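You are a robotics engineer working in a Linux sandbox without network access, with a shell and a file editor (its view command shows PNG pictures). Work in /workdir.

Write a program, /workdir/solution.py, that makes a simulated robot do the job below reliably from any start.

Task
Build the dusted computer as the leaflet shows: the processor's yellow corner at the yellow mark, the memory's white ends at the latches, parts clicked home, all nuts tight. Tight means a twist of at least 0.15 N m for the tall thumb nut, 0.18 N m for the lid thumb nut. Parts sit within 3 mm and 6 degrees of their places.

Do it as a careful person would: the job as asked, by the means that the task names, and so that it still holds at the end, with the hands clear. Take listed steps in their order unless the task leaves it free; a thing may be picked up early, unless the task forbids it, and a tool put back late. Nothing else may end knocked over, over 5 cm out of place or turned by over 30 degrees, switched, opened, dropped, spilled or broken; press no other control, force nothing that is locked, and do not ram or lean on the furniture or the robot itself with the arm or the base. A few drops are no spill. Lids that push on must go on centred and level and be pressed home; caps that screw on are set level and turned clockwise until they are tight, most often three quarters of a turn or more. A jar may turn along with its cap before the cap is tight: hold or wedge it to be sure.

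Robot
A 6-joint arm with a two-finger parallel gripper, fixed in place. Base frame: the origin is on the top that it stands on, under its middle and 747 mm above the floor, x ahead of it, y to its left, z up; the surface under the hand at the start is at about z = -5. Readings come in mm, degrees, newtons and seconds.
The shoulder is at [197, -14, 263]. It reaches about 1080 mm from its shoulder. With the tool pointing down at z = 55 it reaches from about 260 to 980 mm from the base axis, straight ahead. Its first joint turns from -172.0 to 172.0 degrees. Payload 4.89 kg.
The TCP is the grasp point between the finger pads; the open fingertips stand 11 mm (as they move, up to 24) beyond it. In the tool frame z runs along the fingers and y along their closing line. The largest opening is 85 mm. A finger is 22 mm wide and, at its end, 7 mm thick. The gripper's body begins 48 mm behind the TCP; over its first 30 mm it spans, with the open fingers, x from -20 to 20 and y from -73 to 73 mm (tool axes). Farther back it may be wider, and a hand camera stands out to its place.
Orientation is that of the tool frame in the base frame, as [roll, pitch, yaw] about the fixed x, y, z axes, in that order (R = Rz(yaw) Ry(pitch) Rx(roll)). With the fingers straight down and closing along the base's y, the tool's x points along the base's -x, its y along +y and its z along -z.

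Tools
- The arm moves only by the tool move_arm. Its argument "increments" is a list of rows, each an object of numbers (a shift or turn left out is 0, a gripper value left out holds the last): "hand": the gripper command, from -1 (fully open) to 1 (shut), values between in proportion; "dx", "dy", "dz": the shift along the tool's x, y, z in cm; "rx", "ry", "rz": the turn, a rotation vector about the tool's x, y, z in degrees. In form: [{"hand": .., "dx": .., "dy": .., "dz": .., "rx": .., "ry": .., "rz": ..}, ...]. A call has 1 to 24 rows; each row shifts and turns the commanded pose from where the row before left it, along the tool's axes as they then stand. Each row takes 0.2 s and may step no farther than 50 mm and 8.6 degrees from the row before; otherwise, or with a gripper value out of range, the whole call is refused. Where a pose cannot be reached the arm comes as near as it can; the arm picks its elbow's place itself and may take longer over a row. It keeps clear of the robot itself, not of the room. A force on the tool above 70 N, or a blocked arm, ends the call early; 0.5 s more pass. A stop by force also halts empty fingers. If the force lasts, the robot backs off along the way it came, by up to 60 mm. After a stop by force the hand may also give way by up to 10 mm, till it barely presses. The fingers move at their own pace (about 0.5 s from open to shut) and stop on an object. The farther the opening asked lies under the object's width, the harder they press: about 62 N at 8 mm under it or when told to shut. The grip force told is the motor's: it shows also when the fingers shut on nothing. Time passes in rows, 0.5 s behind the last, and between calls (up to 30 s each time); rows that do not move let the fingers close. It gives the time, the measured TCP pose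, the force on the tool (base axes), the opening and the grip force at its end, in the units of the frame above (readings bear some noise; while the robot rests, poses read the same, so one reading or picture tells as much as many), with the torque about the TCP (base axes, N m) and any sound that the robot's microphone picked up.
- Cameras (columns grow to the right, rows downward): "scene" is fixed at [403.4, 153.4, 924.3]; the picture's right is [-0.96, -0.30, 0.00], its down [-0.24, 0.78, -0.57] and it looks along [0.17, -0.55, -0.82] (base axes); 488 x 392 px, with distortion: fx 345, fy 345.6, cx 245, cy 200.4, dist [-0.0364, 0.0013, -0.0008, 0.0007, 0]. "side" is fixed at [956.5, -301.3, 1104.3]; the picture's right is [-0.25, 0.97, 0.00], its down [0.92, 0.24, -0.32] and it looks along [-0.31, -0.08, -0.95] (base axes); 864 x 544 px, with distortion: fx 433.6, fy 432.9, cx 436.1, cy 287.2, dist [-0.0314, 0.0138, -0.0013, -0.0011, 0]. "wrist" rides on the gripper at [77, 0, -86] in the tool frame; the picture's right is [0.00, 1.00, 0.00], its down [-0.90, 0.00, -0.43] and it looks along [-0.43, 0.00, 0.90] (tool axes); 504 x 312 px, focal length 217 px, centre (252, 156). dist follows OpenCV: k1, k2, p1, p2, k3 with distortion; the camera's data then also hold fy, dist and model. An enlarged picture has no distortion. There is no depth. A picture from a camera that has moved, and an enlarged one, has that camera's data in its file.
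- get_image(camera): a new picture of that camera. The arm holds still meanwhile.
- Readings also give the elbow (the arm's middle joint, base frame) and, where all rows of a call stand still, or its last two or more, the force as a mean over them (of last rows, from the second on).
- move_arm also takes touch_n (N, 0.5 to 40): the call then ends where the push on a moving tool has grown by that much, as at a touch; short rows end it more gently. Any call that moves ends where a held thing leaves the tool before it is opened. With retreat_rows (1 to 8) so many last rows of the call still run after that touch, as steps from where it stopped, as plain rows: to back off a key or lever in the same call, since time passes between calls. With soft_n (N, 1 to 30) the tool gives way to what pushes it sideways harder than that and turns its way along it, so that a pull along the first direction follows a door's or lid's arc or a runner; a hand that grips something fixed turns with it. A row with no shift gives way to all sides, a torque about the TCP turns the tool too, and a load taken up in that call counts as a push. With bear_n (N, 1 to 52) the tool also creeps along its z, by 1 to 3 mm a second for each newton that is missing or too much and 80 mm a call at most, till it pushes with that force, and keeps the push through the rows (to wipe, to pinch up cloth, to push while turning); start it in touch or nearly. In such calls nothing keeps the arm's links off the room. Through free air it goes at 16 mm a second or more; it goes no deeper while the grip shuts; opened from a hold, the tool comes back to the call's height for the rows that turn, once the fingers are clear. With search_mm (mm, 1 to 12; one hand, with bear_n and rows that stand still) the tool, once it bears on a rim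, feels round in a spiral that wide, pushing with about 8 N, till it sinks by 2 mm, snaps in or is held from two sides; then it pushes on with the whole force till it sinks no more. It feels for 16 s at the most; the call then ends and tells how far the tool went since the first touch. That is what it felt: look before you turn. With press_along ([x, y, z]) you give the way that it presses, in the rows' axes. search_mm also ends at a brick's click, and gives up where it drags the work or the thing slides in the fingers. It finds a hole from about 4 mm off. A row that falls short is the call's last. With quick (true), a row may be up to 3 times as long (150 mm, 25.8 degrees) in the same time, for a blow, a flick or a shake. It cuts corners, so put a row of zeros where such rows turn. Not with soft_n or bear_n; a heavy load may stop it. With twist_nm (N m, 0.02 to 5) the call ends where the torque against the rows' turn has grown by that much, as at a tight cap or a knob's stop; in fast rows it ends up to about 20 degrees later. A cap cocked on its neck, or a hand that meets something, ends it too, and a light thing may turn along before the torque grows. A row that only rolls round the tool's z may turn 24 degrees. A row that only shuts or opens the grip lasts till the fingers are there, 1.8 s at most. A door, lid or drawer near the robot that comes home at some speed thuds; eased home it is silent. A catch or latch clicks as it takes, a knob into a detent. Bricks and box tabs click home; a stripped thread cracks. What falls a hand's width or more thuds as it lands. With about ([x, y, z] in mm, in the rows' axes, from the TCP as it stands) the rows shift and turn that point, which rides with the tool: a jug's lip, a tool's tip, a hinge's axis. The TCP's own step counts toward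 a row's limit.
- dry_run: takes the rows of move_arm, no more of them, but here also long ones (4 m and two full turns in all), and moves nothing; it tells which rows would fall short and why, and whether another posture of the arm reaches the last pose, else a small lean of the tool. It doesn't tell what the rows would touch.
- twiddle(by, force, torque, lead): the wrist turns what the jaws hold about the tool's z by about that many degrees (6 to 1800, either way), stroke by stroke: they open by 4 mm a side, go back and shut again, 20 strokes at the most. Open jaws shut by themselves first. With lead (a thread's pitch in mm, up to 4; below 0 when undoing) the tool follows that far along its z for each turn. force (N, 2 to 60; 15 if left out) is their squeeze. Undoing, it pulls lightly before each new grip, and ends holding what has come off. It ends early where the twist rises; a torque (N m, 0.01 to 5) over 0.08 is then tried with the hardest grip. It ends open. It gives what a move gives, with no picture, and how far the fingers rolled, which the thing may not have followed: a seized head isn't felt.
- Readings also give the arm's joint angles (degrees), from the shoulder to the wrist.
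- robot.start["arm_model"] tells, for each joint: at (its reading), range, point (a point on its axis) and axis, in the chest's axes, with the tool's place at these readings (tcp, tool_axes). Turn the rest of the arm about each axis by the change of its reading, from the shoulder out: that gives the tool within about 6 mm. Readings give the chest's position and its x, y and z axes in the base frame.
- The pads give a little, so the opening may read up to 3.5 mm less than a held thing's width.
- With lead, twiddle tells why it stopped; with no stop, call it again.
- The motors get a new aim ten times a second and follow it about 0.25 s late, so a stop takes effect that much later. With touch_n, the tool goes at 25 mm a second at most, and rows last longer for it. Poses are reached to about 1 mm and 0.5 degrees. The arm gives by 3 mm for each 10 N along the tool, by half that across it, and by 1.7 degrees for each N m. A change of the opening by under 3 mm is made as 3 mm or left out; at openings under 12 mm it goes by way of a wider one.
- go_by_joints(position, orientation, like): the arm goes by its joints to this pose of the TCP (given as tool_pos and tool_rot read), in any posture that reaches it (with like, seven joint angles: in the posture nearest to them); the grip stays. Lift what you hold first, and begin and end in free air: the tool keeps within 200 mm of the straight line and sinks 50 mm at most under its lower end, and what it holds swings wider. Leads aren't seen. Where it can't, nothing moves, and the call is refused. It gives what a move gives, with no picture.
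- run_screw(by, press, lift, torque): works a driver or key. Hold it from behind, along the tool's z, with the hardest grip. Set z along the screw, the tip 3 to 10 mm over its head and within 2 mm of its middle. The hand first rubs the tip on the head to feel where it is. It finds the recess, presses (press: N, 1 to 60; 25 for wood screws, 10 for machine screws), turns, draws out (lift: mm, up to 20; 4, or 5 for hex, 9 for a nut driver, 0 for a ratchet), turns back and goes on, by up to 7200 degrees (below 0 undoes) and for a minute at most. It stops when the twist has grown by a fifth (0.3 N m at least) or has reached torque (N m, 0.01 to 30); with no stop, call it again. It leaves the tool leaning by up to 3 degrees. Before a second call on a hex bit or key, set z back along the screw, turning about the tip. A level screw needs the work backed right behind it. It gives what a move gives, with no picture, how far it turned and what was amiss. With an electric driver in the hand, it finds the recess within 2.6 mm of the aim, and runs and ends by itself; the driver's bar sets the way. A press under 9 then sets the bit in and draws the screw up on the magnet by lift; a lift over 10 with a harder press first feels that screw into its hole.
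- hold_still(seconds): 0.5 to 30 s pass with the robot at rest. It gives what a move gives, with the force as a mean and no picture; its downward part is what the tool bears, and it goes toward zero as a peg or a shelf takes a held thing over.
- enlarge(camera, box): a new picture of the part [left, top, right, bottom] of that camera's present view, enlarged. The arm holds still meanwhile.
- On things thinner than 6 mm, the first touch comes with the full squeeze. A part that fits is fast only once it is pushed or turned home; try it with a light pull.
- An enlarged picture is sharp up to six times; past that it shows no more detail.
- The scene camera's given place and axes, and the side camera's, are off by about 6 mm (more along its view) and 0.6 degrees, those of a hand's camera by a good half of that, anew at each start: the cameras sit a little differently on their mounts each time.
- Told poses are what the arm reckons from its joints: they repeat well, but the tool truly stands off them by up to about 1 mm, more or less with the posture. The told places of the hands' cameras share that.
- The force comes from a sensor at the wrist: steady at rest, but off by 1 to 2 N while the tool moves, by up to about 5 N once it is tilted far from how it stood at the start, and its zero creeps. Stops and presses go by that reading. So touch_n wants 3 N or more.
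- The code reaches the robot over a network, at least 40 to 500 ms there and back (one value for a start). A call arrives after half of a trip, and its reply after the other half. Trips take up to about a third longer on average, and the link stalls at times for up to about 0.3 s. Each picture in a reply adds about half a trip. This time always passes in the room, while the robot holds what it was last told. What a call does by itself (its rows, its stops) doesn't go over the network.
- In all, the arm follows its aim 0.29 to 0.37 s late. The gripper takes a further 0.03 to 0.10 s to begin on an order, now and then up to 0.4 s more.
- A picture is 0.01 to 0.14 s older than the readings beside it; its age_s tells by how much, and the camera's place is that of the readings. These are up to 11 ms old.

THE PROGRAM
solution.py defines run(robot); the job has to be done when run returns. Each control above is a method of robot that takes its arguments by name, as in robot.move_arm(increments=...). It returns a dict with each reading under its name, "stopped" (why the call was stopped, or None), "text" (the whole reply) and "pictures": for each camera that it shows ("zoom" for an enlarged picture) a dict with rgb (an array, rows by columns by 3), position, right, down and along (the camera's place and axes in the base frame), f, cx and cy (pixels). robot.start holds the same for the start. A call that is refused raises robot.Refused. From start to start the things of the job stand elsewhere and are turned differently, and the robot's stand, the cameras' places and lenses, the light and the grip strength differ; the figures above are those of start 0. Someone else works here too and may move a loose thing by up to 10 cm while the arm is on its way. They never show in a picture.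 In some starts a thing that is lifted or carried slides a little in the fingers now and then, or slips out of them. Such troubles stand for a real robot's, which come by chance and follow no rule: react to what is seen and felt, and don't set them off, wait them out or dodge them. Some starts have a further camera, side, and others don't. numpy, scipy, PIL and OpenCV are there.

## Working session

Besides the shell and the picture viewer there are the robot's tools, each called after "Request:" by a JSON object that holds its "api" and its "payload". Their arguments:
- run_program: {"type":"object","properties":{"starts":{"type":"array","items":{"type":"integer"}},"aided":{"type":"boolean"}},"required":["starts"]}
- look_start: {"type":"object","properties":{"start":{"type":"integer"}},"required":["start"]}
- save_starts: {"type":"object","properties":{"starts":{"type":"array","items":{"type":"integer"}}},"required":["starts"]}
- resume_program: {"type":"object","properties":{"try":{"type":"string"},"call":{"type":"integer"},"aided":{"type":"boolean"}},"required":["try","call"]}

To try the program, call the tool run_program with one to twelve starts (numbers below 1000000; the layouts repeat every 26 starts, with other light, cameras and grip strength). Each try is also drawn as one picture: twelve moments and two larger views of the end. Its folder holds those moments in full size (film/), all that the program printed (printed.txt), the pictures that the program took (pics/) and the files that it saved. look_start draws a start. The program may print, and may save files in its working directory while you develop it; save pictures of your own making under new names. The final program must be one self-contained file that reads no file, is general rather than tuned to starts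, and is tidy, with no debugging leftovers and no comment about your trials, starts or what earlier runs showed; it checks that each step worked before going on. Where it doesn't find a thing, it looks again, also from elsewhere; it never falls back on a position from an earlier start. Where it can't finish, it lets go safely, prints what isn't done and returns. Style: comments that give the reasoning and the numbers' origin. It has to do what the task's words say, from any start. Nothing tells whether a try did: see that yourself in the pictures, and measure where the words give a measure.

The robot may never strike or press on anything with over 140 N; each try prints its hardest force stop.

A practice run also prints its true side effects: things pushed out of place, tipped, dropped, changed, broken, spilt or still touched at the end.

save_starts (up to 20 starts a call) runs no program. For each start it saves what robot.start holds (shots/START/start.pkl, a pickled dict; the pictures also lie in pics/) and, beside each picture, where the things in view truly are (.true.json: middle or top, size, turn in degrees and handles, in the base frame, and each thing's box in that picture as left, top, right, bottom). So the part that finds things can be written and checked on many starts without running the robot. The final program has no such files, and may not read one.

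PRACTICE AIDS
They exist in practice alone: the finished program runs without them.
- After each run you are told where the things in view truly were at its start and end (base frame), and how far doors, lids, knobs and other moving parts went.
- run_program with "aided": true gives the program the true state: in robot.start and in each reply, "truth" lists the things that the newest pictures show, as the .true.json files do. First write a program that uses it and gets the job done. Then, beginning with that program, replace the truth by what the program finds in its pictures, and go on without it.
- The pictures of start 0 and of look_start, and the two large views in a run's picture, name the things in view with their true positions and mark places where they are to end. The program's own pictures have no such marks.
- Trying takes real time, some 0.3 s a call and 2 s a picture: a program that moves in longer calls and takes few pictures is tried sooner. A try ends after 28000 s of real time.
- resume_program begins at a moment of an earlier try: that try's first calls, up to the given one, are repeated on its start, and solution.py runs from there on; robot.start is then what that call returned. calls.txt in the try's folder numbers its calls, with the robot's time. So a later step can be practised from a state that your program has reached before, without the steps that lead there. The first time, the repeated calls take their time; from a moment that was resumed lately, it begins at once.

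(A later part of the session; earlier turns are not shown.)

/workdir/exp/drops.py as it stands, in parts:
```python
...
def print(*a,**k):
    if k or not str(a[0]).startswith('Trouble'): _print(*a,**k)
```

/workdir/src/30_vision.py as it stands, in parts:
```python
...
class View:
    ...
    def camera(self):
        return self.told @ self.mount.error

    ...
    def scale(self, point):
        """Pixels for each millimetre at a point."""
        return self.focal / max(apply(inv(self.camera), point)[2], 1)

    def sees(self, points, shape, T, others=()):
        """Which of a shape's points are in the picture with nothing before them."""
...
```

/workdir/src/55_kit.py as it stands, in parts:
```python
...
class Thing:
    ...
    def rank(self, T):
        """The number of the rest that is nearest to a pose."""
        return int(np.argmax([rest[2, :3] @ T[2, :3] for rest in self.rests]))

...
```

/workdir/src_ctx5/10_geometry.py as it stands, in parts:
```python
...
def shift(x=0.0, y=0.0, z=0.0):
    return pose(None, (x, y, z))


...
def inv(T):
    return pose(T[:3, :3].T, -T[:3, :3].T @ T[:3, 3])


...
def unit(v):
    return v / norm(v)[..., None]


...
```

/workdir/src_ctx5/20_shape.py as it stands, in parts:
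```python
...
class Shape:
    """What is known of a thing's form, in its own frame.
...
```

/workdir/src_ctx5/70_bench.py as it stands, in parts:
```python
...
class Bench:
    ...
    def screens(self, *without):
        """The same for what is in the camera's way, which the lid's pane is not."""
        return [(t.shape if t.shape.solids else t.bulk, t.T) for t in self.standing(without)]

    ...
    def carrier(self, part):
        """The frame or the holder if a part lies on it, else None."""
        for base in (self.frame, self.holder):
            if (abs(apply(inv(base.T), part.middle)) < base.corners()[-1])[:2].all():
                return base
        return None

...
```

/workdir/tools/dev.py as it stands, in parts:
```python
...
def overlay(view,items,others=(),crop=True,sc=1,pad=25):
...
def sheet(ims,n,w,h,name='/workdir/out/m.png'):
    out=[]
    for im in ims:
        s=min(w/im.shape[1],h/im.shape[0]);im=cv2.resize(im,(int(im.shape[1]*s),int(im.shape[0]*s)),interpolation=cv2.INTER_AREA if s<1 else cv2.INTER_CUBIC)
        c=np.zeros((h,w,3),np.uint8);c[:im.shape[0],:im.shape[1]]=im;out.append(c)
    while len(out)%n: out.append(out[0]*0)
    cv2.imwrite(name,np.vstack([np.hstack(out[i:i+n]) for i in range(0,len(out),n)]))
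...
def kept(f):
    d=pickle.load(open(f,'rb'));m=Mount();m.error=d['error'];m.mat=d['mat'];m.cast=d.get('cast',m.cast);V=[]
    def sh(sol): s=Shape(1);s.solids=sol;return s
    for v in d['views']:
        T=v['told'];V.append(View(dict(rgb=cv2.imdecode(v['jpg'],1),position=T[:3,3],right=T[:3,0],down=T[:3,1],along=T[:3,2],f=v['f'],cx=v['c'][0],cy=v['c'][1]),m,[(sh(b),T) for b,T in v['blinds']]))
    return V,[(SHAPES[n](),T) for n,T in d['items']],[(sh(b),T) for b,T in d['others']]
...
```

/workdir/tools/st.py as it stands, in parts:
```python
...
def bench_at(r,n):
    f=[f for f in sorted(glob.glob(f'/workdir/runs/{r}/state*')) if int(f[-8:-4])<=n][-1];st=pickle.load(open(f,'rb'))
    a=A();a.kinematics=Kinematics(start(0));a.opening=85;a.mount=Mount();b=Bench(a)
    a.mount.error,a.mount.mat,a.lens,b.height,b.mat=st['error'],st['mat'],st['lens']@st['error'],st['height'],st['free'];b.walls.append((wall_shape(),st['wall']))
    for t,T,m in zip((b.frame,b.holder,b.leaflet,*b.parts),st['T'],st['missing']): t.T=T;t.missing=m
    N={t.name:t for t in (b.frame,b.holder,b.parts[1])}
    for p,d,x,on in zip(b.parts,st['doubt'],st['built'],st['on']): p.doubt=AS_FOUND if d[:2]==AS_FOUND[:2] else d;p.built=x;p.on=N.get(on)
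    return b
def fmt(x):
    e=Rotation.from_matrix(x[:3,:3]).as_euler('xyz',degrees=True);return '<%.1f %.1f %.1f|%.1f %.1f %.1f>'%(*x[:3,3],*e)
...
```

```bash
cd /workdir && grep -v " \. " runs/030*/log.txt | sed 's/\.[0-9][0-9]//g' | awk '{k=$2" "$3; t=$12 $13 $14; if(k!=lk||t!=lt){if(prev&&prev!=pp)print prev; print; pp=$0} lk=k;lt=t;prev=$0}' | cut -c1-230
```

```text
4 45 0 400 [-34 17 0 148 166 90 5] every row is in reach
10 45 0 340 [-41 14 0 158 172 90 -1] every row is in reach
11 45 0 330 [-43 13 0 159 173 90 -3] would fall short: row 1 (row 1: the arm would meet the robot's body; short by 3.0 mm and 0.0 degrees; no clear posture reaches the last pose from here; it does with the tool turned by [-11.0, 1
13 45 0 310 [-46 12 0 163 175 90 -6] would fall short: row 1 (row 1: the arm would meet the robot's body; short by 37.0 mm and 4.0 degrees; no clear posture reaches the last pose from here; it does with the tool turned by [-11.0, 
14 45 13 350 [-40 13 0 148 148 90 -0] every row is in reach
21 45 13 280 [-50 7 0 158 153 92 -9] every row is in reach
22 45 13 270 [-52 7 0 160 154 92 -11] would fall short: row 1 (row 1: the arm would meet the robot's body; short by 11.0 mm and 1.0 degrees; no clear posture reaches the last pose from here; it does with the tool turned by [-11.0,
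24 45 13 250 [-56 5 0 163 155 93 -15] would fall short: row 1 (row 1: the arm would meet the robot's body; short by 43.0 mm and 5.0 degrees; no clear posture reaches the last pose from here; it does with the tool turned by [-1.0, 
25 45 -13 420 [-31 24 0 153 190 92 8] every row is in reach
28 45 -13 390 [-34 24 0 157 195 91 5] every row is in reach
29 45 -13 380 [-35 24 0 159 197 90 4] would fall short: row 1 (row 1: the arm would meet the robot's body; short by 11.0 mm and 1.0 degrees; no clear posture reaches the last pose from here; it does with the tool turned by [-11.0,
31 45 -13 360 [-38 25 0 162 201 90 1] would fall short: row 1 (row 1: the arm would meet the robot's body; short by 43.0 mm and 6.0 degrees; no clear posture reaches the last pose from here; it does with the tool turned by [-11.0,
32 150 0 360 [-38 -12 0 149 136 90 1] every row is in reach
40 150 0 280 [-53 -32 0 158 125 90 -13] every row is in reach
41 150 0 270 [-55 -36 0 159 122 90 -15] would fall short: row 1 (row 1: the arm would meet the robot's body; short by 12.0 mm and 2.0 degrees; no clear posture reaches the last pose from here; it does with the tool turned by [-11.
46 150 0 220 [-73 -61 0 162 101 90 -33] would fall short: row 1 (row 1: the arm would meet the robot's body; short by 67.0 mm and 9.0 degrees; no clear posture reaches the last pose from here; it does with the tool turned by [-3.0
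47 45 -40 420 [-26 60 0 158 257 98 10] would fall short: row 1 (row 1: the arm would meet the robot's body; short by 86.0 mm and 16.0 degrees; no clear posture reaches the last pose from here; it does with the tool turned by [-9.0
50 45 -40 390 [-30 70 0 162 272 95 7] would fall short: row 1 (row 1: the arm would meet the robot's body; short by 111.0 mm and 21.0 degrees; no clear posture reaches the last pose from here; it does with the tool turned by [1.0,
51 45 40 220 [-55 16 0 148 125 99 -12] every row is in reach
52 45 40 210 [-57 15 0 150 126 100 -13] every row is in reach
52 end real 10
```

```bash
cd /workdir && cat > tools/case.py <<'E'
"case.py run:call:partindex ... : crops of the stock views about a part"
exec(open('/workdir/tools/st.py').read())
ims=[]
for c in sys.argv[1:]:
    r,n,k=c.split(':');r=r.replace('_','_start');b=bench_at(r,int(n));p=b.parts[int(k)]
    base=b.carrier(p);print(c,p.name,'rank',p.rank(p.T),'on',base and base.name,fmt(inv(base.T)@p.T if base else shift(z=-b.height)@p.T))
    f=[f for f in sorted(glob.glob(f'/workdir/runs/{r}/*stock*')) if int(f.split('/v')[-1][:4])<=int(n)][-1]
    V=kept(f)[0];v=max(V,key=lambda v:v.sees(p.shape.points,Shape(1),p.T).mean()**2*v.scale(p.middle)*abs(unit(v.camera[:3,3]-p.middle)[2]))
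    im=overlay(v,[(p.shape,p.T)],b.screens(p),sc=2,pad=130).copy();cv2.putText(im,c,(4,24),0,.8,(0,255,255),2);ims.append(im)
sheet(ims,min(4,len(ims)),470,400)
E
python3 tools/case.py 029_2:300:0 029_5:300:0 029_7:500:0 029_2:1900:9 029_5:1300:6 029_9:1150:6 029_50:1200:5 029_7:1900:7
```

```text
029_2:300:0 processor rank 5 on None <461.5 -417.9 3.8|180.0 -1.5 -150.1>
029_5:300:0 processor rank 5 on None <585.1 -222.1 3.6|177.6 0.6 -71.4>
029_7:500:0 processor rank 5 on holder <-96.8 2.1 39.8|-166.8 3.3 76.1>
029_2:1900:9 drive rank 4 on frame <147.5 10.2 3.5|0.0 53.9 179.9>
029_5:1300:6 memory stick rank 0 on holder <-68.3 -0.2 1.8|-0.3 15.2 -0.0>
029_9:1150:6 memory stick rank 4 on frame <52.8 -0.3 17.3|-176.8 85.2 -176.9>
029_50:1200:5 memory stick rank 3 on frame <2.4 -56.4 29.5|172.5 -74.3 165.9>
029_7:1900:7 network card rank 3 on None <390.0 -566.9 5.4|89.5 3.9 119.8>
```

View /workdir/out/m.png

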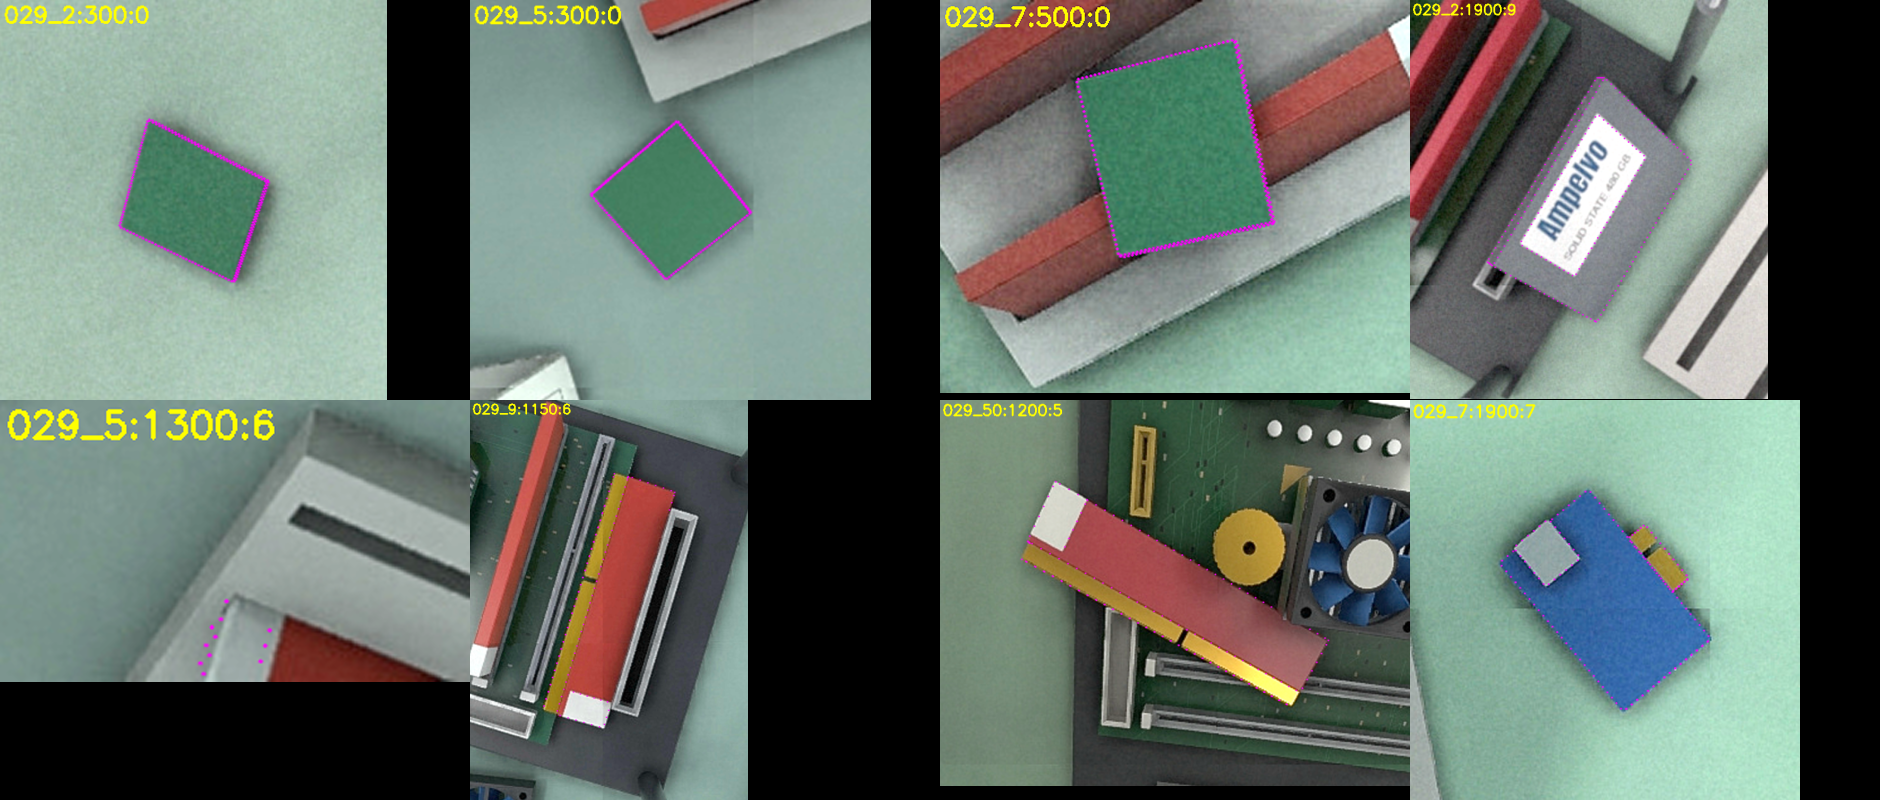

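```bash
cd /workdir && wc src/*.py && cat src/00_head.py src/40_kinematics.py src/55_kit.py
```

```text
    16     72    453 src/00_head.py
    82    209   1781 src/10_geometry.py
   123    749   5907 src/20_shape.py
   299   1945  15446 src/30_vision.py
   143   1106   8828 src/35_search.py
    62    425   3483 src/40_kinematics.py
   263   1645  11059 src/50_things.py
   241   1679  12539 src/55_kit.py
   163    927   7925 src/60_arm.py
   225   1491  11968 src/70_bench.py
   304   1933  17085 src/75_eyes.py
   320   1594  14499 src/80_builder.py
  2241  13775 110973 total
"""Build the open frame computer in the order of its leaflet.

Everything is located by fitting the kit's known shapes to the hand camera's
pictures. Each part is looked at before it is gripped, again in the hand above
its place, and once more after it has been built in.
"""

import itertools
from contextlib import suppress
from functools import cached_property, lru_cache

import cv2
import numpy as np
from scipy.spatial.transform import Rotation


# -------------------------------------------------------------- kinematics

class Kinematics:
    """Closed-form joint angles for the posture that the arm starts in (elbow up, wrist outward)."""

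    def __init__(self, start):
        model = start["arm_model"]
        points = np.array(model["point"]) + start["chest position"]
        across = np.array(model["axis"][1])
        in_plane = points - np.outer(points @ across, across)
        self.root = points[0]
        self.upper_arm, self.forearm = norm(in_plane[3] - in_plane[1]), norm(in_plane[4] - in_plane[3])
        tcp = np.add(model["tcp"], start["chest position"])
        self.sideways = (tcp - self.root) @ across
        self.wrist = abs((tcp - points[4]) @ model["axis"][5])
        self.hand = abs((tcp - points[5]) @ model["axis"][6])
        self.low, self.high = np.array(model["range"]).T

    def solve(self, T):
        """Joint angles, the reach left over and the links from the elbow on as (from, to, radius), or None."""
        tool_x, _, tool_z, tcp = T[:3].T
        wrist = tcp - self.hand * tool_z - self.root
        if norm(wrist[:2]) < self.sideways + 40:
            return None
        swing = np.arctan2(wrist[1], wrist[0]) - np.arcsin(self.sideways / norm(wrist[:2]))
        out, across = np.array([np.cos(swing), np.sin(swing), 0]), np.array([-np.sin(swing), np.cos(swing), 0])
        pitch = np.arctan2(-tool_z @ out, -tool_z[2])
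        link = np.cos(pitch) * out - np.sin(pitch) * Z
        end = wrist - self.wrist * link - self.sideways * across
        bend = (end @ end - self.upper_arm ** 2 - self.forearm ** 2) / (2 * self.upper_arm * self.forearm)
        if abs(bend) >= 1:
            return None
        elbow = np.arccos(bend)
        shoulder = np.arctan2(end @ out, end[2]) - np.arctan2(self.forearm * np.sin(elbow),
                                                              self.upper_arm + self.forearm * bend)
        roll = np.arctan2(-tool_x @ np.cross(tool_z, link), -tool_x @ link)
        joints = np.degrees([swing, shoulder, 0, elbow, shoulder + elbow - pitch, np.arccos(tool_z @ across), roll])
        if (joints < self.low).any() or (joints > self.high).any():
            return None
        knee = self.upper_arm * (np.sin(shoulder) * out + np.cos(shoulder) * Z)
        side = self.sideways * across
        links = [(knee + side, knee + side, 75), (knee, end, 45), (end - 15 * across, end + side, 42),
                 (end + side - 15 * link, wrist, 42), (wrist - 15 * tool_z, wrist + 90 * tool_z, 42)]
        links = [(self.root + a, self.root + b, radius) for a, b, radius in links]
        return joints, self.upper_arm + self.forearm - norm(end), links

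    def tool_at(self, joints):
        swing, shoulder, _, elbow, wrist, splay, roll = np.radians(joints)
        out, across = np.array([np.cos(swing), np.sin(swing), 0]), np.array([-np.sin(swing), np.cos(swing), 0])

        def ray(angle):
            return np.sin(angle) * out + np.cos(angle) * Z

        pitch = shoulder + elbow - wrist
        link = ray(pitch + np.pi / 2)
        tool_z = np.cos(splay) * across - np.sin(splay) * ray(pitch)
        tool_x = -np.cos(roll) * link - np.sin(roll) * np.cross(tool_z, link)
        tcp = (self.root + self.upper_arm * ray(shoulder) + self.forearm * ray(shoulder + elbow)
               + self.sideways * across + self.wrist * link + self.hand * tool_z)
        return pose(np.array([tool_x, np.cross(tool_z, tool_x), tool_z]).T, tcp)


# ------------------------------------------------------------------- grips

OPEN = 85  # the jaws' widest opening
HALF_PAD = 11  # half the width of a finger
MOST_LEAN = 72  # of the tool; beyond it the wrist comes too near the table


class Grip:
    """A way to hold a part. T is the tool's pose in the part's frame.

    The jaws come with spare mm of room. If they come askew, they turn the part straight as they shut.
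    """

    def __init__(self, fingertips, width, spare=12, cost=0, askew=0):
        self.T = fingertips @ shift(z=-fingertip(width))
        self.coming = turn(Z, askew) @ self.T
        self.width, self.opening, self.cost = width, min(width + spare + abs(askew), OPEN), cost + 5 * abs(askew)


def top_grips(width, point, headings, leans=(0,), depth=0, floor=1.8, **more):
    """Grips on an upright part: the fingertips reach depth beyond a point, but stay above floor.

    A heading is the camera's side, and a lean tips the fingers that way.
    """
    grips = []
    for heading, lean in itertools.product(headings, leans):
        tips = turn(Z, heading) @ shift(*point) @ turn(X, 180) @ turn(Y, lean) @ shift(z=depth)
        tips[2, 3] = max(tips[2, 3], floor + HALF_PAD * abs(tips[2, 0]))
        grips.append(Grip(tips, width, **more))
    return grips


ACROSS_X, ACROSS_Y, ALL_ROUND = (90, 270), (0, 180), range(0, 360, 20)
# Beyond 926 mm from its first joint, and close to it, the arm only gets there with the tool leaning.
FORWARD = (0, *range(10, 71, 5))
LEANS = (*FORWARD, *range(-10, -51, -5))


class Pinch:
    """Two opposite faces of a part. They are those across the y of a box with a pose T and a size."""

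    def __init__(self, T, size):
        self.T, self.size = T, np.array(size, float)

    def grips(self, shape, grounds, askews):
        """Grips that keep the fingers above some grounds.

        A ground is a row that, times a point of the part, gives the point's height above that ground.
        """
        grounds, width = np.array(grounds) @ self.T, self.size[1]
        face = self.size * lattice(np.arange(-0.475, 0.5, 0.05), (0,), np.arange(-0.475, 0.5, 0.05))
        whole = self.size[0] * self.size[2]
        for tool in (turn(Y, angle) for angle in range(0, 360, 5)):
            side, way = tool[:3, 0], tool[:3, 2]
            if max(angle_between(way, -ground[:3]) for ground in grounds) > MOST_LEAN:
                continue
            tips = self.size * lattice(np.linspace(-0.5, 0.5, 7), (0,), np.linspace(-0.5, 0.5, 7))
            for *up, offset in grounds:
                lowest = tips @ up + offset - HALF_PAD * abs(side @ up) - (width / 2 + 7) * abs(up[1])
                tips += np.outer(np.maximum(-lowest, 0), (up[0], 0, up[2])) / (1 - up[1] ** 2)
            offsets = face - tips[:, None]
            area = whole * ((abs(offsets @ side) < HALF_PAD) & (abs(offsets @ way + 15) < 15)).mean(1)
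            # A grip is the better the more the pads cover, up to 150 square mm, and the nearer it is to the middle.
            costs = 30 * np.maximum(1 - area / min(150, 0.7 * whole), 0) + norm(tips - 4 * way) / 4
            costs[area < 6] = np.inf
            while costs.min() < 40 and (costs < np.inf).sum() > len(costs) / 8:
                tip, cost = tips[costs.argmin()], costs.min()
                costs[norm(tips - tip) < max(8, self.size[::2].max() / 4)] = np.inf
                for flip in (0, 180):
                    grips = [Grip(self.T @ shift(*tip) @ tool @ turn(Z, flip), width, 11, cost, askew)
                             for askew in askews]
                    balls = hand_balls(width)
                    if (shape.distance(apply(grips[0].T, balls[:, :3])) > balls[:, 3] - 0.6).all():
                        yield from grips


def box_pinches(middle, size, axes):
    orders = [np.roll([0, 1, 2], 1 - "xyz".index(axis)) for axis in axes]
    return [Pinch(pose(np.eye(3)[:, order], middle), np.array(size)[order]) for order in orders]


def round_pinches(width, foot, top):
    return [Pinch(flat(0, 0, (foot + top) / 2, heading), (0.4 * width, width, top - foot))
            for heading in range(0, 180, 30)]


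# --------------------------------------------------------------------- kit

# How far a thing may be from where it is thought to be: along and about its x, y and z.
ON_THE_MAT = (4, 4, 1.5, 0.03, 0.03, 5)  # or beside it, 2 mm lower
AS_FOUND, AS_PUT_DOWN = (1.5, 1.5, 0.1, 0.3, 0.3, 1.5), (2, 2, 0.5, 3, 3, 3)
ON_THE_PEDESTAL = (3, 3, 0.3, 0.03, 0.03, 4)
LEANING_IN_X, LEANING_IN_Y = (0.4, 1.5, 0.1, 0.02, 3, 0.5), (1.5, 0.4, 0.1, 3, 0.02, 0.5)  # in the holder's slots
ANY_TURN = 1  # the period of a round thing
UPRIGHT = np.eye(4)


class Thing:
    """Something on the table; T is the pose in which it was last seen.

    period is the turn about its z after which it is the same. It can rest upright or with one of its
    own directions ups upward; rests are the poses that it then has on a level plane.
    """

    def __init__(self, name, shape, period=360, ups=(), usual=0, bulk=None):
        self.name, self.shape, self.period, self.bulk = name, shape, period, bulk or shape
        self.rests = [UPRIGHT]
        for up in ups:
            tipped = turn(X, 180) if up[2] == -1 else turn(unit(np.cross(up, Z)), angle_between(up, Z))
            middle = apply(tipped, self.corners().mean(0))
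            self.rests.append(shift(*-middle[:2], -apply(tipped, shape.points)[:, 2].min()) @ tipped)
        self.usual = self.rests[usual]
        self.T, self.missing, self.doubt = None, True, ON_THE_MAT
        self.on = None  # the thing that carries it

    def corners(self, margin=0.0):
        """The corners of a box round it, in its own frame."""
        return lattice(*zip(self.shape.points.min(0) - margin, self.shape.points.max(0) + margin))

    def rank(self, T):
        """The number of the rest that is nearest to a pose."""
        return int(np.argmax([rest[2, :3] @ T[2, :3] for rest in self.rests]))

    @property
    def rest(self):
        return self.rests[self.rank(self.T)]

    @property
    def lies_level(self):
        return angle_between(self.rest[2, :3], self.T[2, :3]) < (2.5 if self.doubt is AS_FOUND else 5)

    @property
    def lie(self):
        """Its pose without the slight tilt that a fit, or the play in a slot, gives it."""
        return level(self.T @ inv(self.rest)) @ self.rest if self.lies_level else self.T

    @property
    def middle(self):
        return apply(self.T, self.corners().mean(0))


class Seat:
    """Where a part goes: T is its pose in a base. It begins to go in at depth above that, and
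    meets resistance at catch above it at the most."""

    def __init__(self, base, T, depth, catch=0.0):
        self.base, self.T, self.depth, self.catch = base, T, depth, catch

    def turned(self, angle):
        return Seat(self.base, self.T @ turn(Z, angle), self.depth, self.catch)

    @property
    def pose(self):
        return self.T if self.base is None else self.base.T @ self.T


class Part(Thing):
    """A thing to build in, which it is by one of its grips.

    If it lies so that none of these can be had, it is taken by one of its pinches and put down in a better
    place or rest. berth is its seat in the holder, and play how exactly it sits there. pitch is a nut's.
    """

    def __init__(self, name, shape, seat, grips, pinches, berth=None, play=None, snaps=False, pitch=0, **more):
        super().__init__(name, shape, **more)
        self.seat, self.grips, self.pinches = seat, grips, pinches
        self.berth, self.play, self.snaps, self.pitch = berth, play, snaps, pitch
        self.built = False

    @property
    def seats(self):
        """Its seat in each turn in which it fits."""
        return [self.seat.turned(angle) for angle in range(0, 360, max(self.period, 30))]

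    def seat_reached(self):
        """The seat that it is in, or only has to be pressed or turned into; else None."""
        for seat in self.seats:
            miss = to_twist(inv(seat.pose) @ self.T)
            if (norm(miss[:2]) < 2 and miss[2] < seat.catch + 2 and norm(miss[3:5]) < 6
                    and abs(miss[5]) < (16 if self.period == ANY_TURN else 5)):
                return seat
        return None

    def fetching_grips(self, T, rest, depth):
        """Grips for taking it from a pose and putting it down in a rest, depth deep in a slot."""
        heights = apply(T, self.shape.points)[:, 2]
        floor = min(1.8, 0.15 * np.ptp(heights))
        grounds = [T[2] - (0, 0, 0, heights.min() + floor), rest[2] - (0, 0, 0, depth + floor)]
        askews = (0, -7, 7, -14, 14, -21, 21) if T[2, 2] > 0.99 and self.period != ANY_TURN else (0,)
        return [grip for pinch in self.pinches for grip in pinch.grips(self.shape, grounds, askews)]


def kit(frame, holder):
    """The parts in the order of the leaflet. Their rests are listed from the handiest to the least handy."""
    def in_frame(x, y, z, depth, catch=0.0):
        return Seat(frame, shift(x, y, z), depth, catch)

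    def in_holder(x, heading=0):
        return Seat(holder, flat(x, 0, 3, heading), 13)

    sides = (X, -X, Y, -Y, -Z)
    # The gaps between the socket's guides are no wider than a finger, but a leaning finger's corner fits in.
    processor = Part("processor", processor_shape(), in_frame(-40, 18, 21, 3),
                     top_grips(37.5, (5.3, 0, 0), ACROSS_X + ACROSS_Y, (13,), floor=-0.8, spare=10),
                     box_pinches((0, 0, 0.9), (37.5, 37.5, 1.8), "xy"),
                     Seat(holder, shift(90, 40, 25), 0), ON_THE_PEDESTAL, ups=sides)
    sink = Part("heat sink", sink_shape(), in_frame(-40, 18, 25.6, 17),
                top_grips(51.8, (0, 0, 17), ACROSS_X, FORWARD, depth=6),
                box_pinches((0, 0, 14), (51.8, 52, 20), "xy"), period=180, ups=(X, -X, -Z))
    tall_nuts = [Part("tall nut", tall_nut_shape(), in_frame(-40, y, 28.5, 14.1, 4.5),
                      top_grips(24.9, (0, 0, 27.5), ALL_ROUND), round_pinches(24.9, 26, 37) + round_pinches(14, 0, 14),
                      pitch=0.7, period=ANY_TURN, ups=((0.978, 0, 0.208), -Z), usual=1)  # on the rims of head and foot
                 for y in (-26, 62)]
    fan = Part("fan", fan_shape(), Seat(sink, shift(z=24.1), 5, 5),
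               top_grips(49.9, (0, 0, 7), ACROSS_X + ACROSS_Y, FORWARD, depth=4),
               box_pinches((0, 0, 7), (49.9, 49.9, 13.8), "xy"), snaps=True, period=90, ups=sides)
    sticks = [Part("memory stick", memory_shape(), in_frame(x, 12, 18, 11, 7.5),
                   top_grips(7.1, (0, 0, 20), ACROSS_X, spare=7),
                   box_pinches((0, 0, 22), (7.1, 133, 24), "x") + box_pinches((0, 0, 17), (4, 120, 34), "z"),
                   in_holder(berth), LEANING_IN_X, snaps=True, ups=(Y, -Y, X, -X, -Z))
              for x, berth in ((18, -104), (44, -64))]
    card = Part("network card", card_shape(), in_frame(-60, -70, 18, 6.5, 7.5), top_grips(4.9, (0, 0, 32), ACROSS_Y),
                box_pinches((0, 0, 29), (69.5, 4.9, 42), "xy") + box_pinches((0, 0, 25), (25, 3, 49.7), "z"),
                in_holder(30, -90), LEANING_IN_Y, snaps=True, ups=sides)
    power = Part("power module", power_shape(), in_frame(22, -75, 18, 9, 9.5),
                 top_grips(48, (0, 0, 21), ACROSS_X, spare=8),
                 box_pinches((0, 0, 24), (48, 10, 24), "xy") + box_pinches((0, 0, 18), (48, 8.4, 35.9), "z"),
                 snaps=True, period=180, ups=(Y, -Y, X, -X, -Z), usual=1)
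    drive = Part("drive", drive_shape(), in_frame(94, 0, 12, 20, 2), top_grips(7, (0, 0, 50), ACROSS_X),
                 box_pinches((0, 0, 35), (7, 99.8, 69.9), "xz"),
                 in_holder(-20), LEANING_IN_X, snaps=True, period=180, ups=(Y, -Y, X, -X, -Z))
    handle = dict(point=(0, 0, 18), leans=LEANS, floor=6.5)
    lid = Part("lid", lid_shape(), in_frame(0, 0, 90, 14),
               [grip for askew in (0, -6, 6)
                for grip in top_grips(16, headings=ACROSS_Y, depth=8, spare=16, cost=15 * abs(askew), askew=askew, **handle)]
               + top_grips(79, headings=ACROSS_X, cost=60, **handle),
               box_pinches((0, 0, 17), (79, 16, 21), "xy"), period=180, bulk=lid_bulk())
    lid_nuts = [Part("lid nut", lid_nut_shape(), in_frame(120 * side, 90 * side, 94, 10, 3.3),
                     top_grips(28, (0, 0, 4.5), ALL_ROUND), round_pinches(28, 4.2, 15),
                     pitch=1.0, period=ANY_TURN, ups=(X, -Z)) for side in (1, -1)]
    return [processor, sink, *tall_nuts, fan, *sticks, card, power, drive, lid, *lid_nuts]
```

```bash
cd /workdir && cat src/70_bench.py
```

```text
# ------------------------------------------------------------------- bench

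TRAVEL_MARGIN = 20  # mm that the arm keeps from everything on its way
UNSEEN_HEIGHT = 40  # of a loose part, which someone may have put anywhere
MOST_BEND = 153  # of the elbow; beyond it the wrist meets the shoulder
LEAST_GAP = 0.3  # between the fingers and what lies beside a part
NO_WAY = (np.inf, None, None)
SPARE_SLOT = shift(90, -35, 3)  # in the holder


def first(entry):
    return entry[0]


def leaning_cost(tool):
    return angle_between(tool[:3, 2], -Z) ** 2 / 60


class Bench:
    """Where things are, and how the arm gets about among them."""

    def __init__(self, arm):
        self.arm = arm
        self.frame = Thing("frame", frame_shape())
        self.holder = Thing("holder", holder_shape())
        self.parts = kit(self.frame, self.holder)
        self.leaflet = Thing("leaflet", leaflet_shape(), bulk=leaflet_bulk())
        self.walls = [(stand_shape(), UPRIGHT)]  # these have their margins built in
        self.height = -5.0  # of the mat, as the task tells it, till it has been measured
        self.mat = None  # its pose and half its size
        self.held, self.in_hand = None, None
        self.mishaps = []  # tool poses at which a step has failed

    def standing(self, without):
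        things = (self.frame, self.holder, self.leaflet, *self.parts)
        return [t for t in things if not t.missing and t is not self.held and t not in without]

    def obstacles(self, *without):
        """The shapes and poses of what is in the arm's way."""
        return [(t.bulk, t.T) for t in self.standing(without)]

    def screens(self, *without):
        """The same for what is in the camera's way, which the lid's pane is not."""
        return [(t.shape if t.shape.solids else t.bulk, t.T) for t in self.standing(without)]

    def load(self, thing):
        """A thing and all that it carries."""
        return [thing, *(t for part in self.parts if part.on is thing for t in self.load(part))]

    def move(self, thing, T):
        """Note a new pose for a thing, and for all that it carries."""
        for part in self.load(thing)[1:]:
            part.T = T @ inv(thing.T) @ part.T
        thing.T, thing.missing = T, False

    def carrier(self, part):
        """The frame or the holder if a part lies on it, else None."""
        for base in (self.frame, self.holder):
            if (abs(apply(inv(base.T), part.middle)) < base.corners()[-1])[:2].all():
                return base
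        return None

    def clearance(self, tool, opening, obstacles, load=None, floor=0):
        """The least gap between the robot, with a load's points (tool frame), and the table or the obstacles."""
        solution = self.arm.kinematics.solve(tool)
        if solution is None or solution[1] < 3 or solution[0][3] > MOST_BEND:
            return -np.inf
        balls = hand_balls(round(opening))
        if load is not None:
            balls = np.vstack([balls, np.c_[load, np.zeros(len(load))]])
        # The links are known less well than the hand, so they count as 10 mm thicker.
        links = [np.c_[np.linspace(a, b, 2 + int(norm(b - a) / 40)), np.full(2 + int(norm(b - a) / 40), radius + 10)]
                 for a, b, radius in solution[2]]
        balls = np.vstack([np.c_[apply(tool, balls[:, :3]), balls[:, 3]], *links])
        if any((wall.distance(apply(inv(T), balls[:, :3])) < balls[:, 3]).any() for wall, T in self.walls):
            return -np.inf
        gaps = balls[:, 2] - self.height - floor
        for shape, T in obstacles:
            local = apply(inv(T), balls[:, :3])
            if (norm(local) - balls[:, 3]).min() < shape.extent + 2 * TRAVEL_MARGIN:
                gaps = np.minimum(gaps, shape.distance(local))
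        return (gaps - balls[:, 3]).min()

    def is_free(self, tool, margin=TRAVEL_MARGIN):
        load = apply(self.in_hand, self.held.shape.points[::3]) if self.held else None
        return self.clearance(tool, self.arm.opening, self.obstacles(), load, UNSEEN_HEIGHT) > margin

    def free_above(self, tool):
        for rise in range(0, 200, 10):
            if self.is_free(shift(z=rise) @ tool, TRAVEL_MARGIN + 5):
                return shift(z=rise) @ tool
        return tool

    def route(self, start, goal):
        """Rows from one free pose to another: straight in the joints, with the arm raised as need be."""
        kinematics = self.arm.kinematics
        ends = [kinematics.solve(T) for T in (start, goal)]
        if None in ends:
            return None
        begin, end = ends[0][0], ends[1][0]
        # The wrist makes up for the shoulder and the elbow, so that the tool keeps its lean.
        raisings = [-np.array([0, shoulder, 0, elbow, shoulder + elbow, 0, 0])
                    for shoulder, elbow in ((0, 0), (8, 0), (0, 14), (16, 0), (26, 0), (0, 30), (40, 0))]
        for up, down in sorted(itertools.product(raisings, repeat=2), key=lambda pair: -np.sum(pair)):
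            rows = []
            for a, b in itertools.pairwise((begin, begin + up, end + down, end)):
                for count in itertools.count(int(abs(b - a).max() / ROW_DEGREES + 0.999)):
                    leg = [kinematics.tool_at(joints) for joints in np.linspace(a, b, count + 1)]
                    if all(np.less(apart(*pair), (ROW_MM, ROW_DEGREES)).all() for pair in itertools.pairwise(leg)):
                        break
                rows += leg[1:]
            if all(self.is_free(T) for T in rows):
                return rows
        return None

    def travel(self, goal):
        """Up into free air, across, and down to a pose."""
        start, end = self.free_above(self.arm.aim), self.free_above(goal)
        rows = self.route(start, end)
        if rows is None:
            raise Trouble("there is no free way for the arm")
        rows = [self.arm.aim, *straight(self.arm.aim, start, 25), *rows]
        if not (self.arm.follow(rows[1:]) and self.arm.follow(straight(end, goal, 10), touch_n=6)):
            reached = np.argmin([sum(apart(self.arm.tool, T)) for T in rows])
            self.arm.line(rows[max(reached - 1, 0)])
            raise Trouble("the arm was stopped on its way")

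    def effort(self, tool, start=None):
        """The largest turn of a joint on the way to a pose."""
        here, there = map(self.arm.kinematics.solve, (self.arm.tool if start is None else start, tool))
        return abs(here[0] - there[0]).max() if here and there else np.inf

    def awkwardness(self, part, tool, opening):
        """What speaks against having the hand at a part with a tool pose: infinite if it cannot get there."""
        obstacles, tightness, strain = self.obstacles(part), 0, 0
        for rise in (2.5, 9, 25, 60):
            gap = self.clearance(shift(z=rise) @ tool, opening, obstacles)
            if gap < LEAST_GAP:
                return np.inf
            joints, spare, _ = self.arm.kinematics.solve(shift(z=rise) @ tool)
            tightness += 1.5 * max(0, min(rise, 8) - gap) ** 1.5 + 50 * (gap < 1.5)
            strain = max(strain, max(0, 20 - spare) + max(0, abs(joints[6]) - 150) / 2)
        mishaps = sum(np.less(apart(tool, mishap), (15, 20)).all() for mishap in self.mishaps)
        return tightness + strain + leaning_cost(tool) + 40 * mishaps

    def picks(self, part, choice, T, rest=UPRIGHT):
        """Six grips, turned differently, for taking a part from a pose to a rest, as (cost, grip), best first."""
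        def least_cost(grip):
            return grip.cost + leaning_cost(T @ grip.T) + leaning_cost(rest @ grip.T)

        picks = []
        for grip in sorted(choice, key=least_cost):
            alike = [pick for pick in picks if apart(grip.coming, pick[1].coming)[1] < 4]
            if least_cost(grip) < min(map(first, alike + picks[5:]), default=np.inf) - 2:
                cost = grip.cost + self.awkwardness(part, T @ grip.coming, grip.opening) + leaning_cost(rest @ grip.T)
                if cost < min(map(first, alike), default=np.inf):
                    picks = sorted([(cost, grip), *(pick for pick in picks if pick not in alike)], key=first)[:6]
        return [(cost - leaning_cost(rest @ grip.T), grip) for cost, grip in picks]

    def ways(self, part, T, picks, seats):
        """All (cost, grip, seat) for taking a part from a pose to one of some seats."""
        ways = [(cost + self.awkwardness(part, seat.pose @ grip.T, grip.opening)
                 + self.effort(seat.pose @ grip.T, T @ grip.coming) / 20, grip, seat)
                for (cost, grip), seat in itertools.product(picks, seats)]
        return [way for way in ways if way[0] < np.inf]

    def direct_way(self, part, T):
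        """The best way to build a part in from a pose, or NO_WAY."""
        if T[2, 2] < 0.8:
            return NO_WAY
        return min(self.ways(part, T, self.picks(part, part.grips, T), part.seats), key=first, default=NO_WAY)

    def inland(self, points):
        """How far each point is inside the mat's rim."""
        T, half = self.mat
        return (half - abs(apply(inv(T), points)[:, :2])).min(1)

    def room(self, part, points):
        """How far each point is from other things and from the mat's rim."""
        gaps = [shape.distance(apply(inv(T), points)) for shape, T in self.obstacles(part) + self.walls]
        return np.min([self.inland(points), *gaps], axis=0)

    def free_spots(self, part, near):
        """Places on the mat in easy reach, roomy ones near a point first."""
        spots = lattice(*[np.arange(-600, 600, 20)] * 2, (0,)) + (*self.frame.T[:2, 3], self.height)
        spots = spots[abs(norm(spots[:, :2] - self.arm.kinematics.root[:2]) - 620) < 280]
        room, chosen = self.room(part, spots), []
        for k in np.argsort(norm(spots - near) / 15 - np.minimum(room, 75)):
            if room[k] > 25 and len(chosen) < 12 and all(norm(spots[k] - spot) > 50 for spot in chosen):
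                chosen.append(spots[k])
        return chosen

    def stands(self, part, rest):
        """The seats in the holder for a part that would not stand in a rest by itself, else none."""
        if part.berth is not None and rest is UPRIGHT:
            return [part.berth, part.berth.turned(180)]
        size = np.ptp(apply(rest, part.shape.points), axis=0)
        if size[:2].min() < 5:
            slot = SPARE_SLOT @ turn(Z, 90 * size.argmin())
            return [Seat(self.holder, slot @ turn(Z, angle) @ rest, 13) for angle in (0, 180)]
        return []

    def ways_down(self, part, T, picks, rest):
        """Ways to put a part down in a rest, roughly the best first."""
        if self.stands(part, rest):
            yield from sorted(self.ways(part, T, picks, self.stands(part, rest)), key=first)
        elif picks:
            spots = self.free_spots(part, T[:3, 3])
            for some in (spots[:2], spots[2:6], spots[6:]):
                poses = [flat(*spot, heading) @ rest for spot in some for heading in range(0, 360, 30)]
                seats = [Seat(None, P, 0) for P in poses if self.room(part, apply(P, part.shape.points[::9])).min() > 8]
                yield from sorted(self.ways(part, T, picks, seats), key=first)

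    def way_round(self, part, T, may_shift=True):
        """The best way to put a part down in a handier rest, or else a handier place, or NO_WAY."""
        for rest in part.rests[:part.rank(T) + may_shift]:
            depth = max((seat.depth for seat in self.stands(part, rest)), default=0)
            picks, tried = self.picks(part, part.fetching_grips(T, rest, depth), T, rest), set()
            for cost, grip, seat in self.ways_down(part, T, picks, rest):
                if seat not in tried and len(tried) < 40:
                    tried.add(seat)
                    if (self.direct_way(part, seat.pose) is not NO_WAY
                            or self.way_round(part, seat.pose, False) is not NO_WAY):
                        return cost, grip, seat
        return NO_WAY
```

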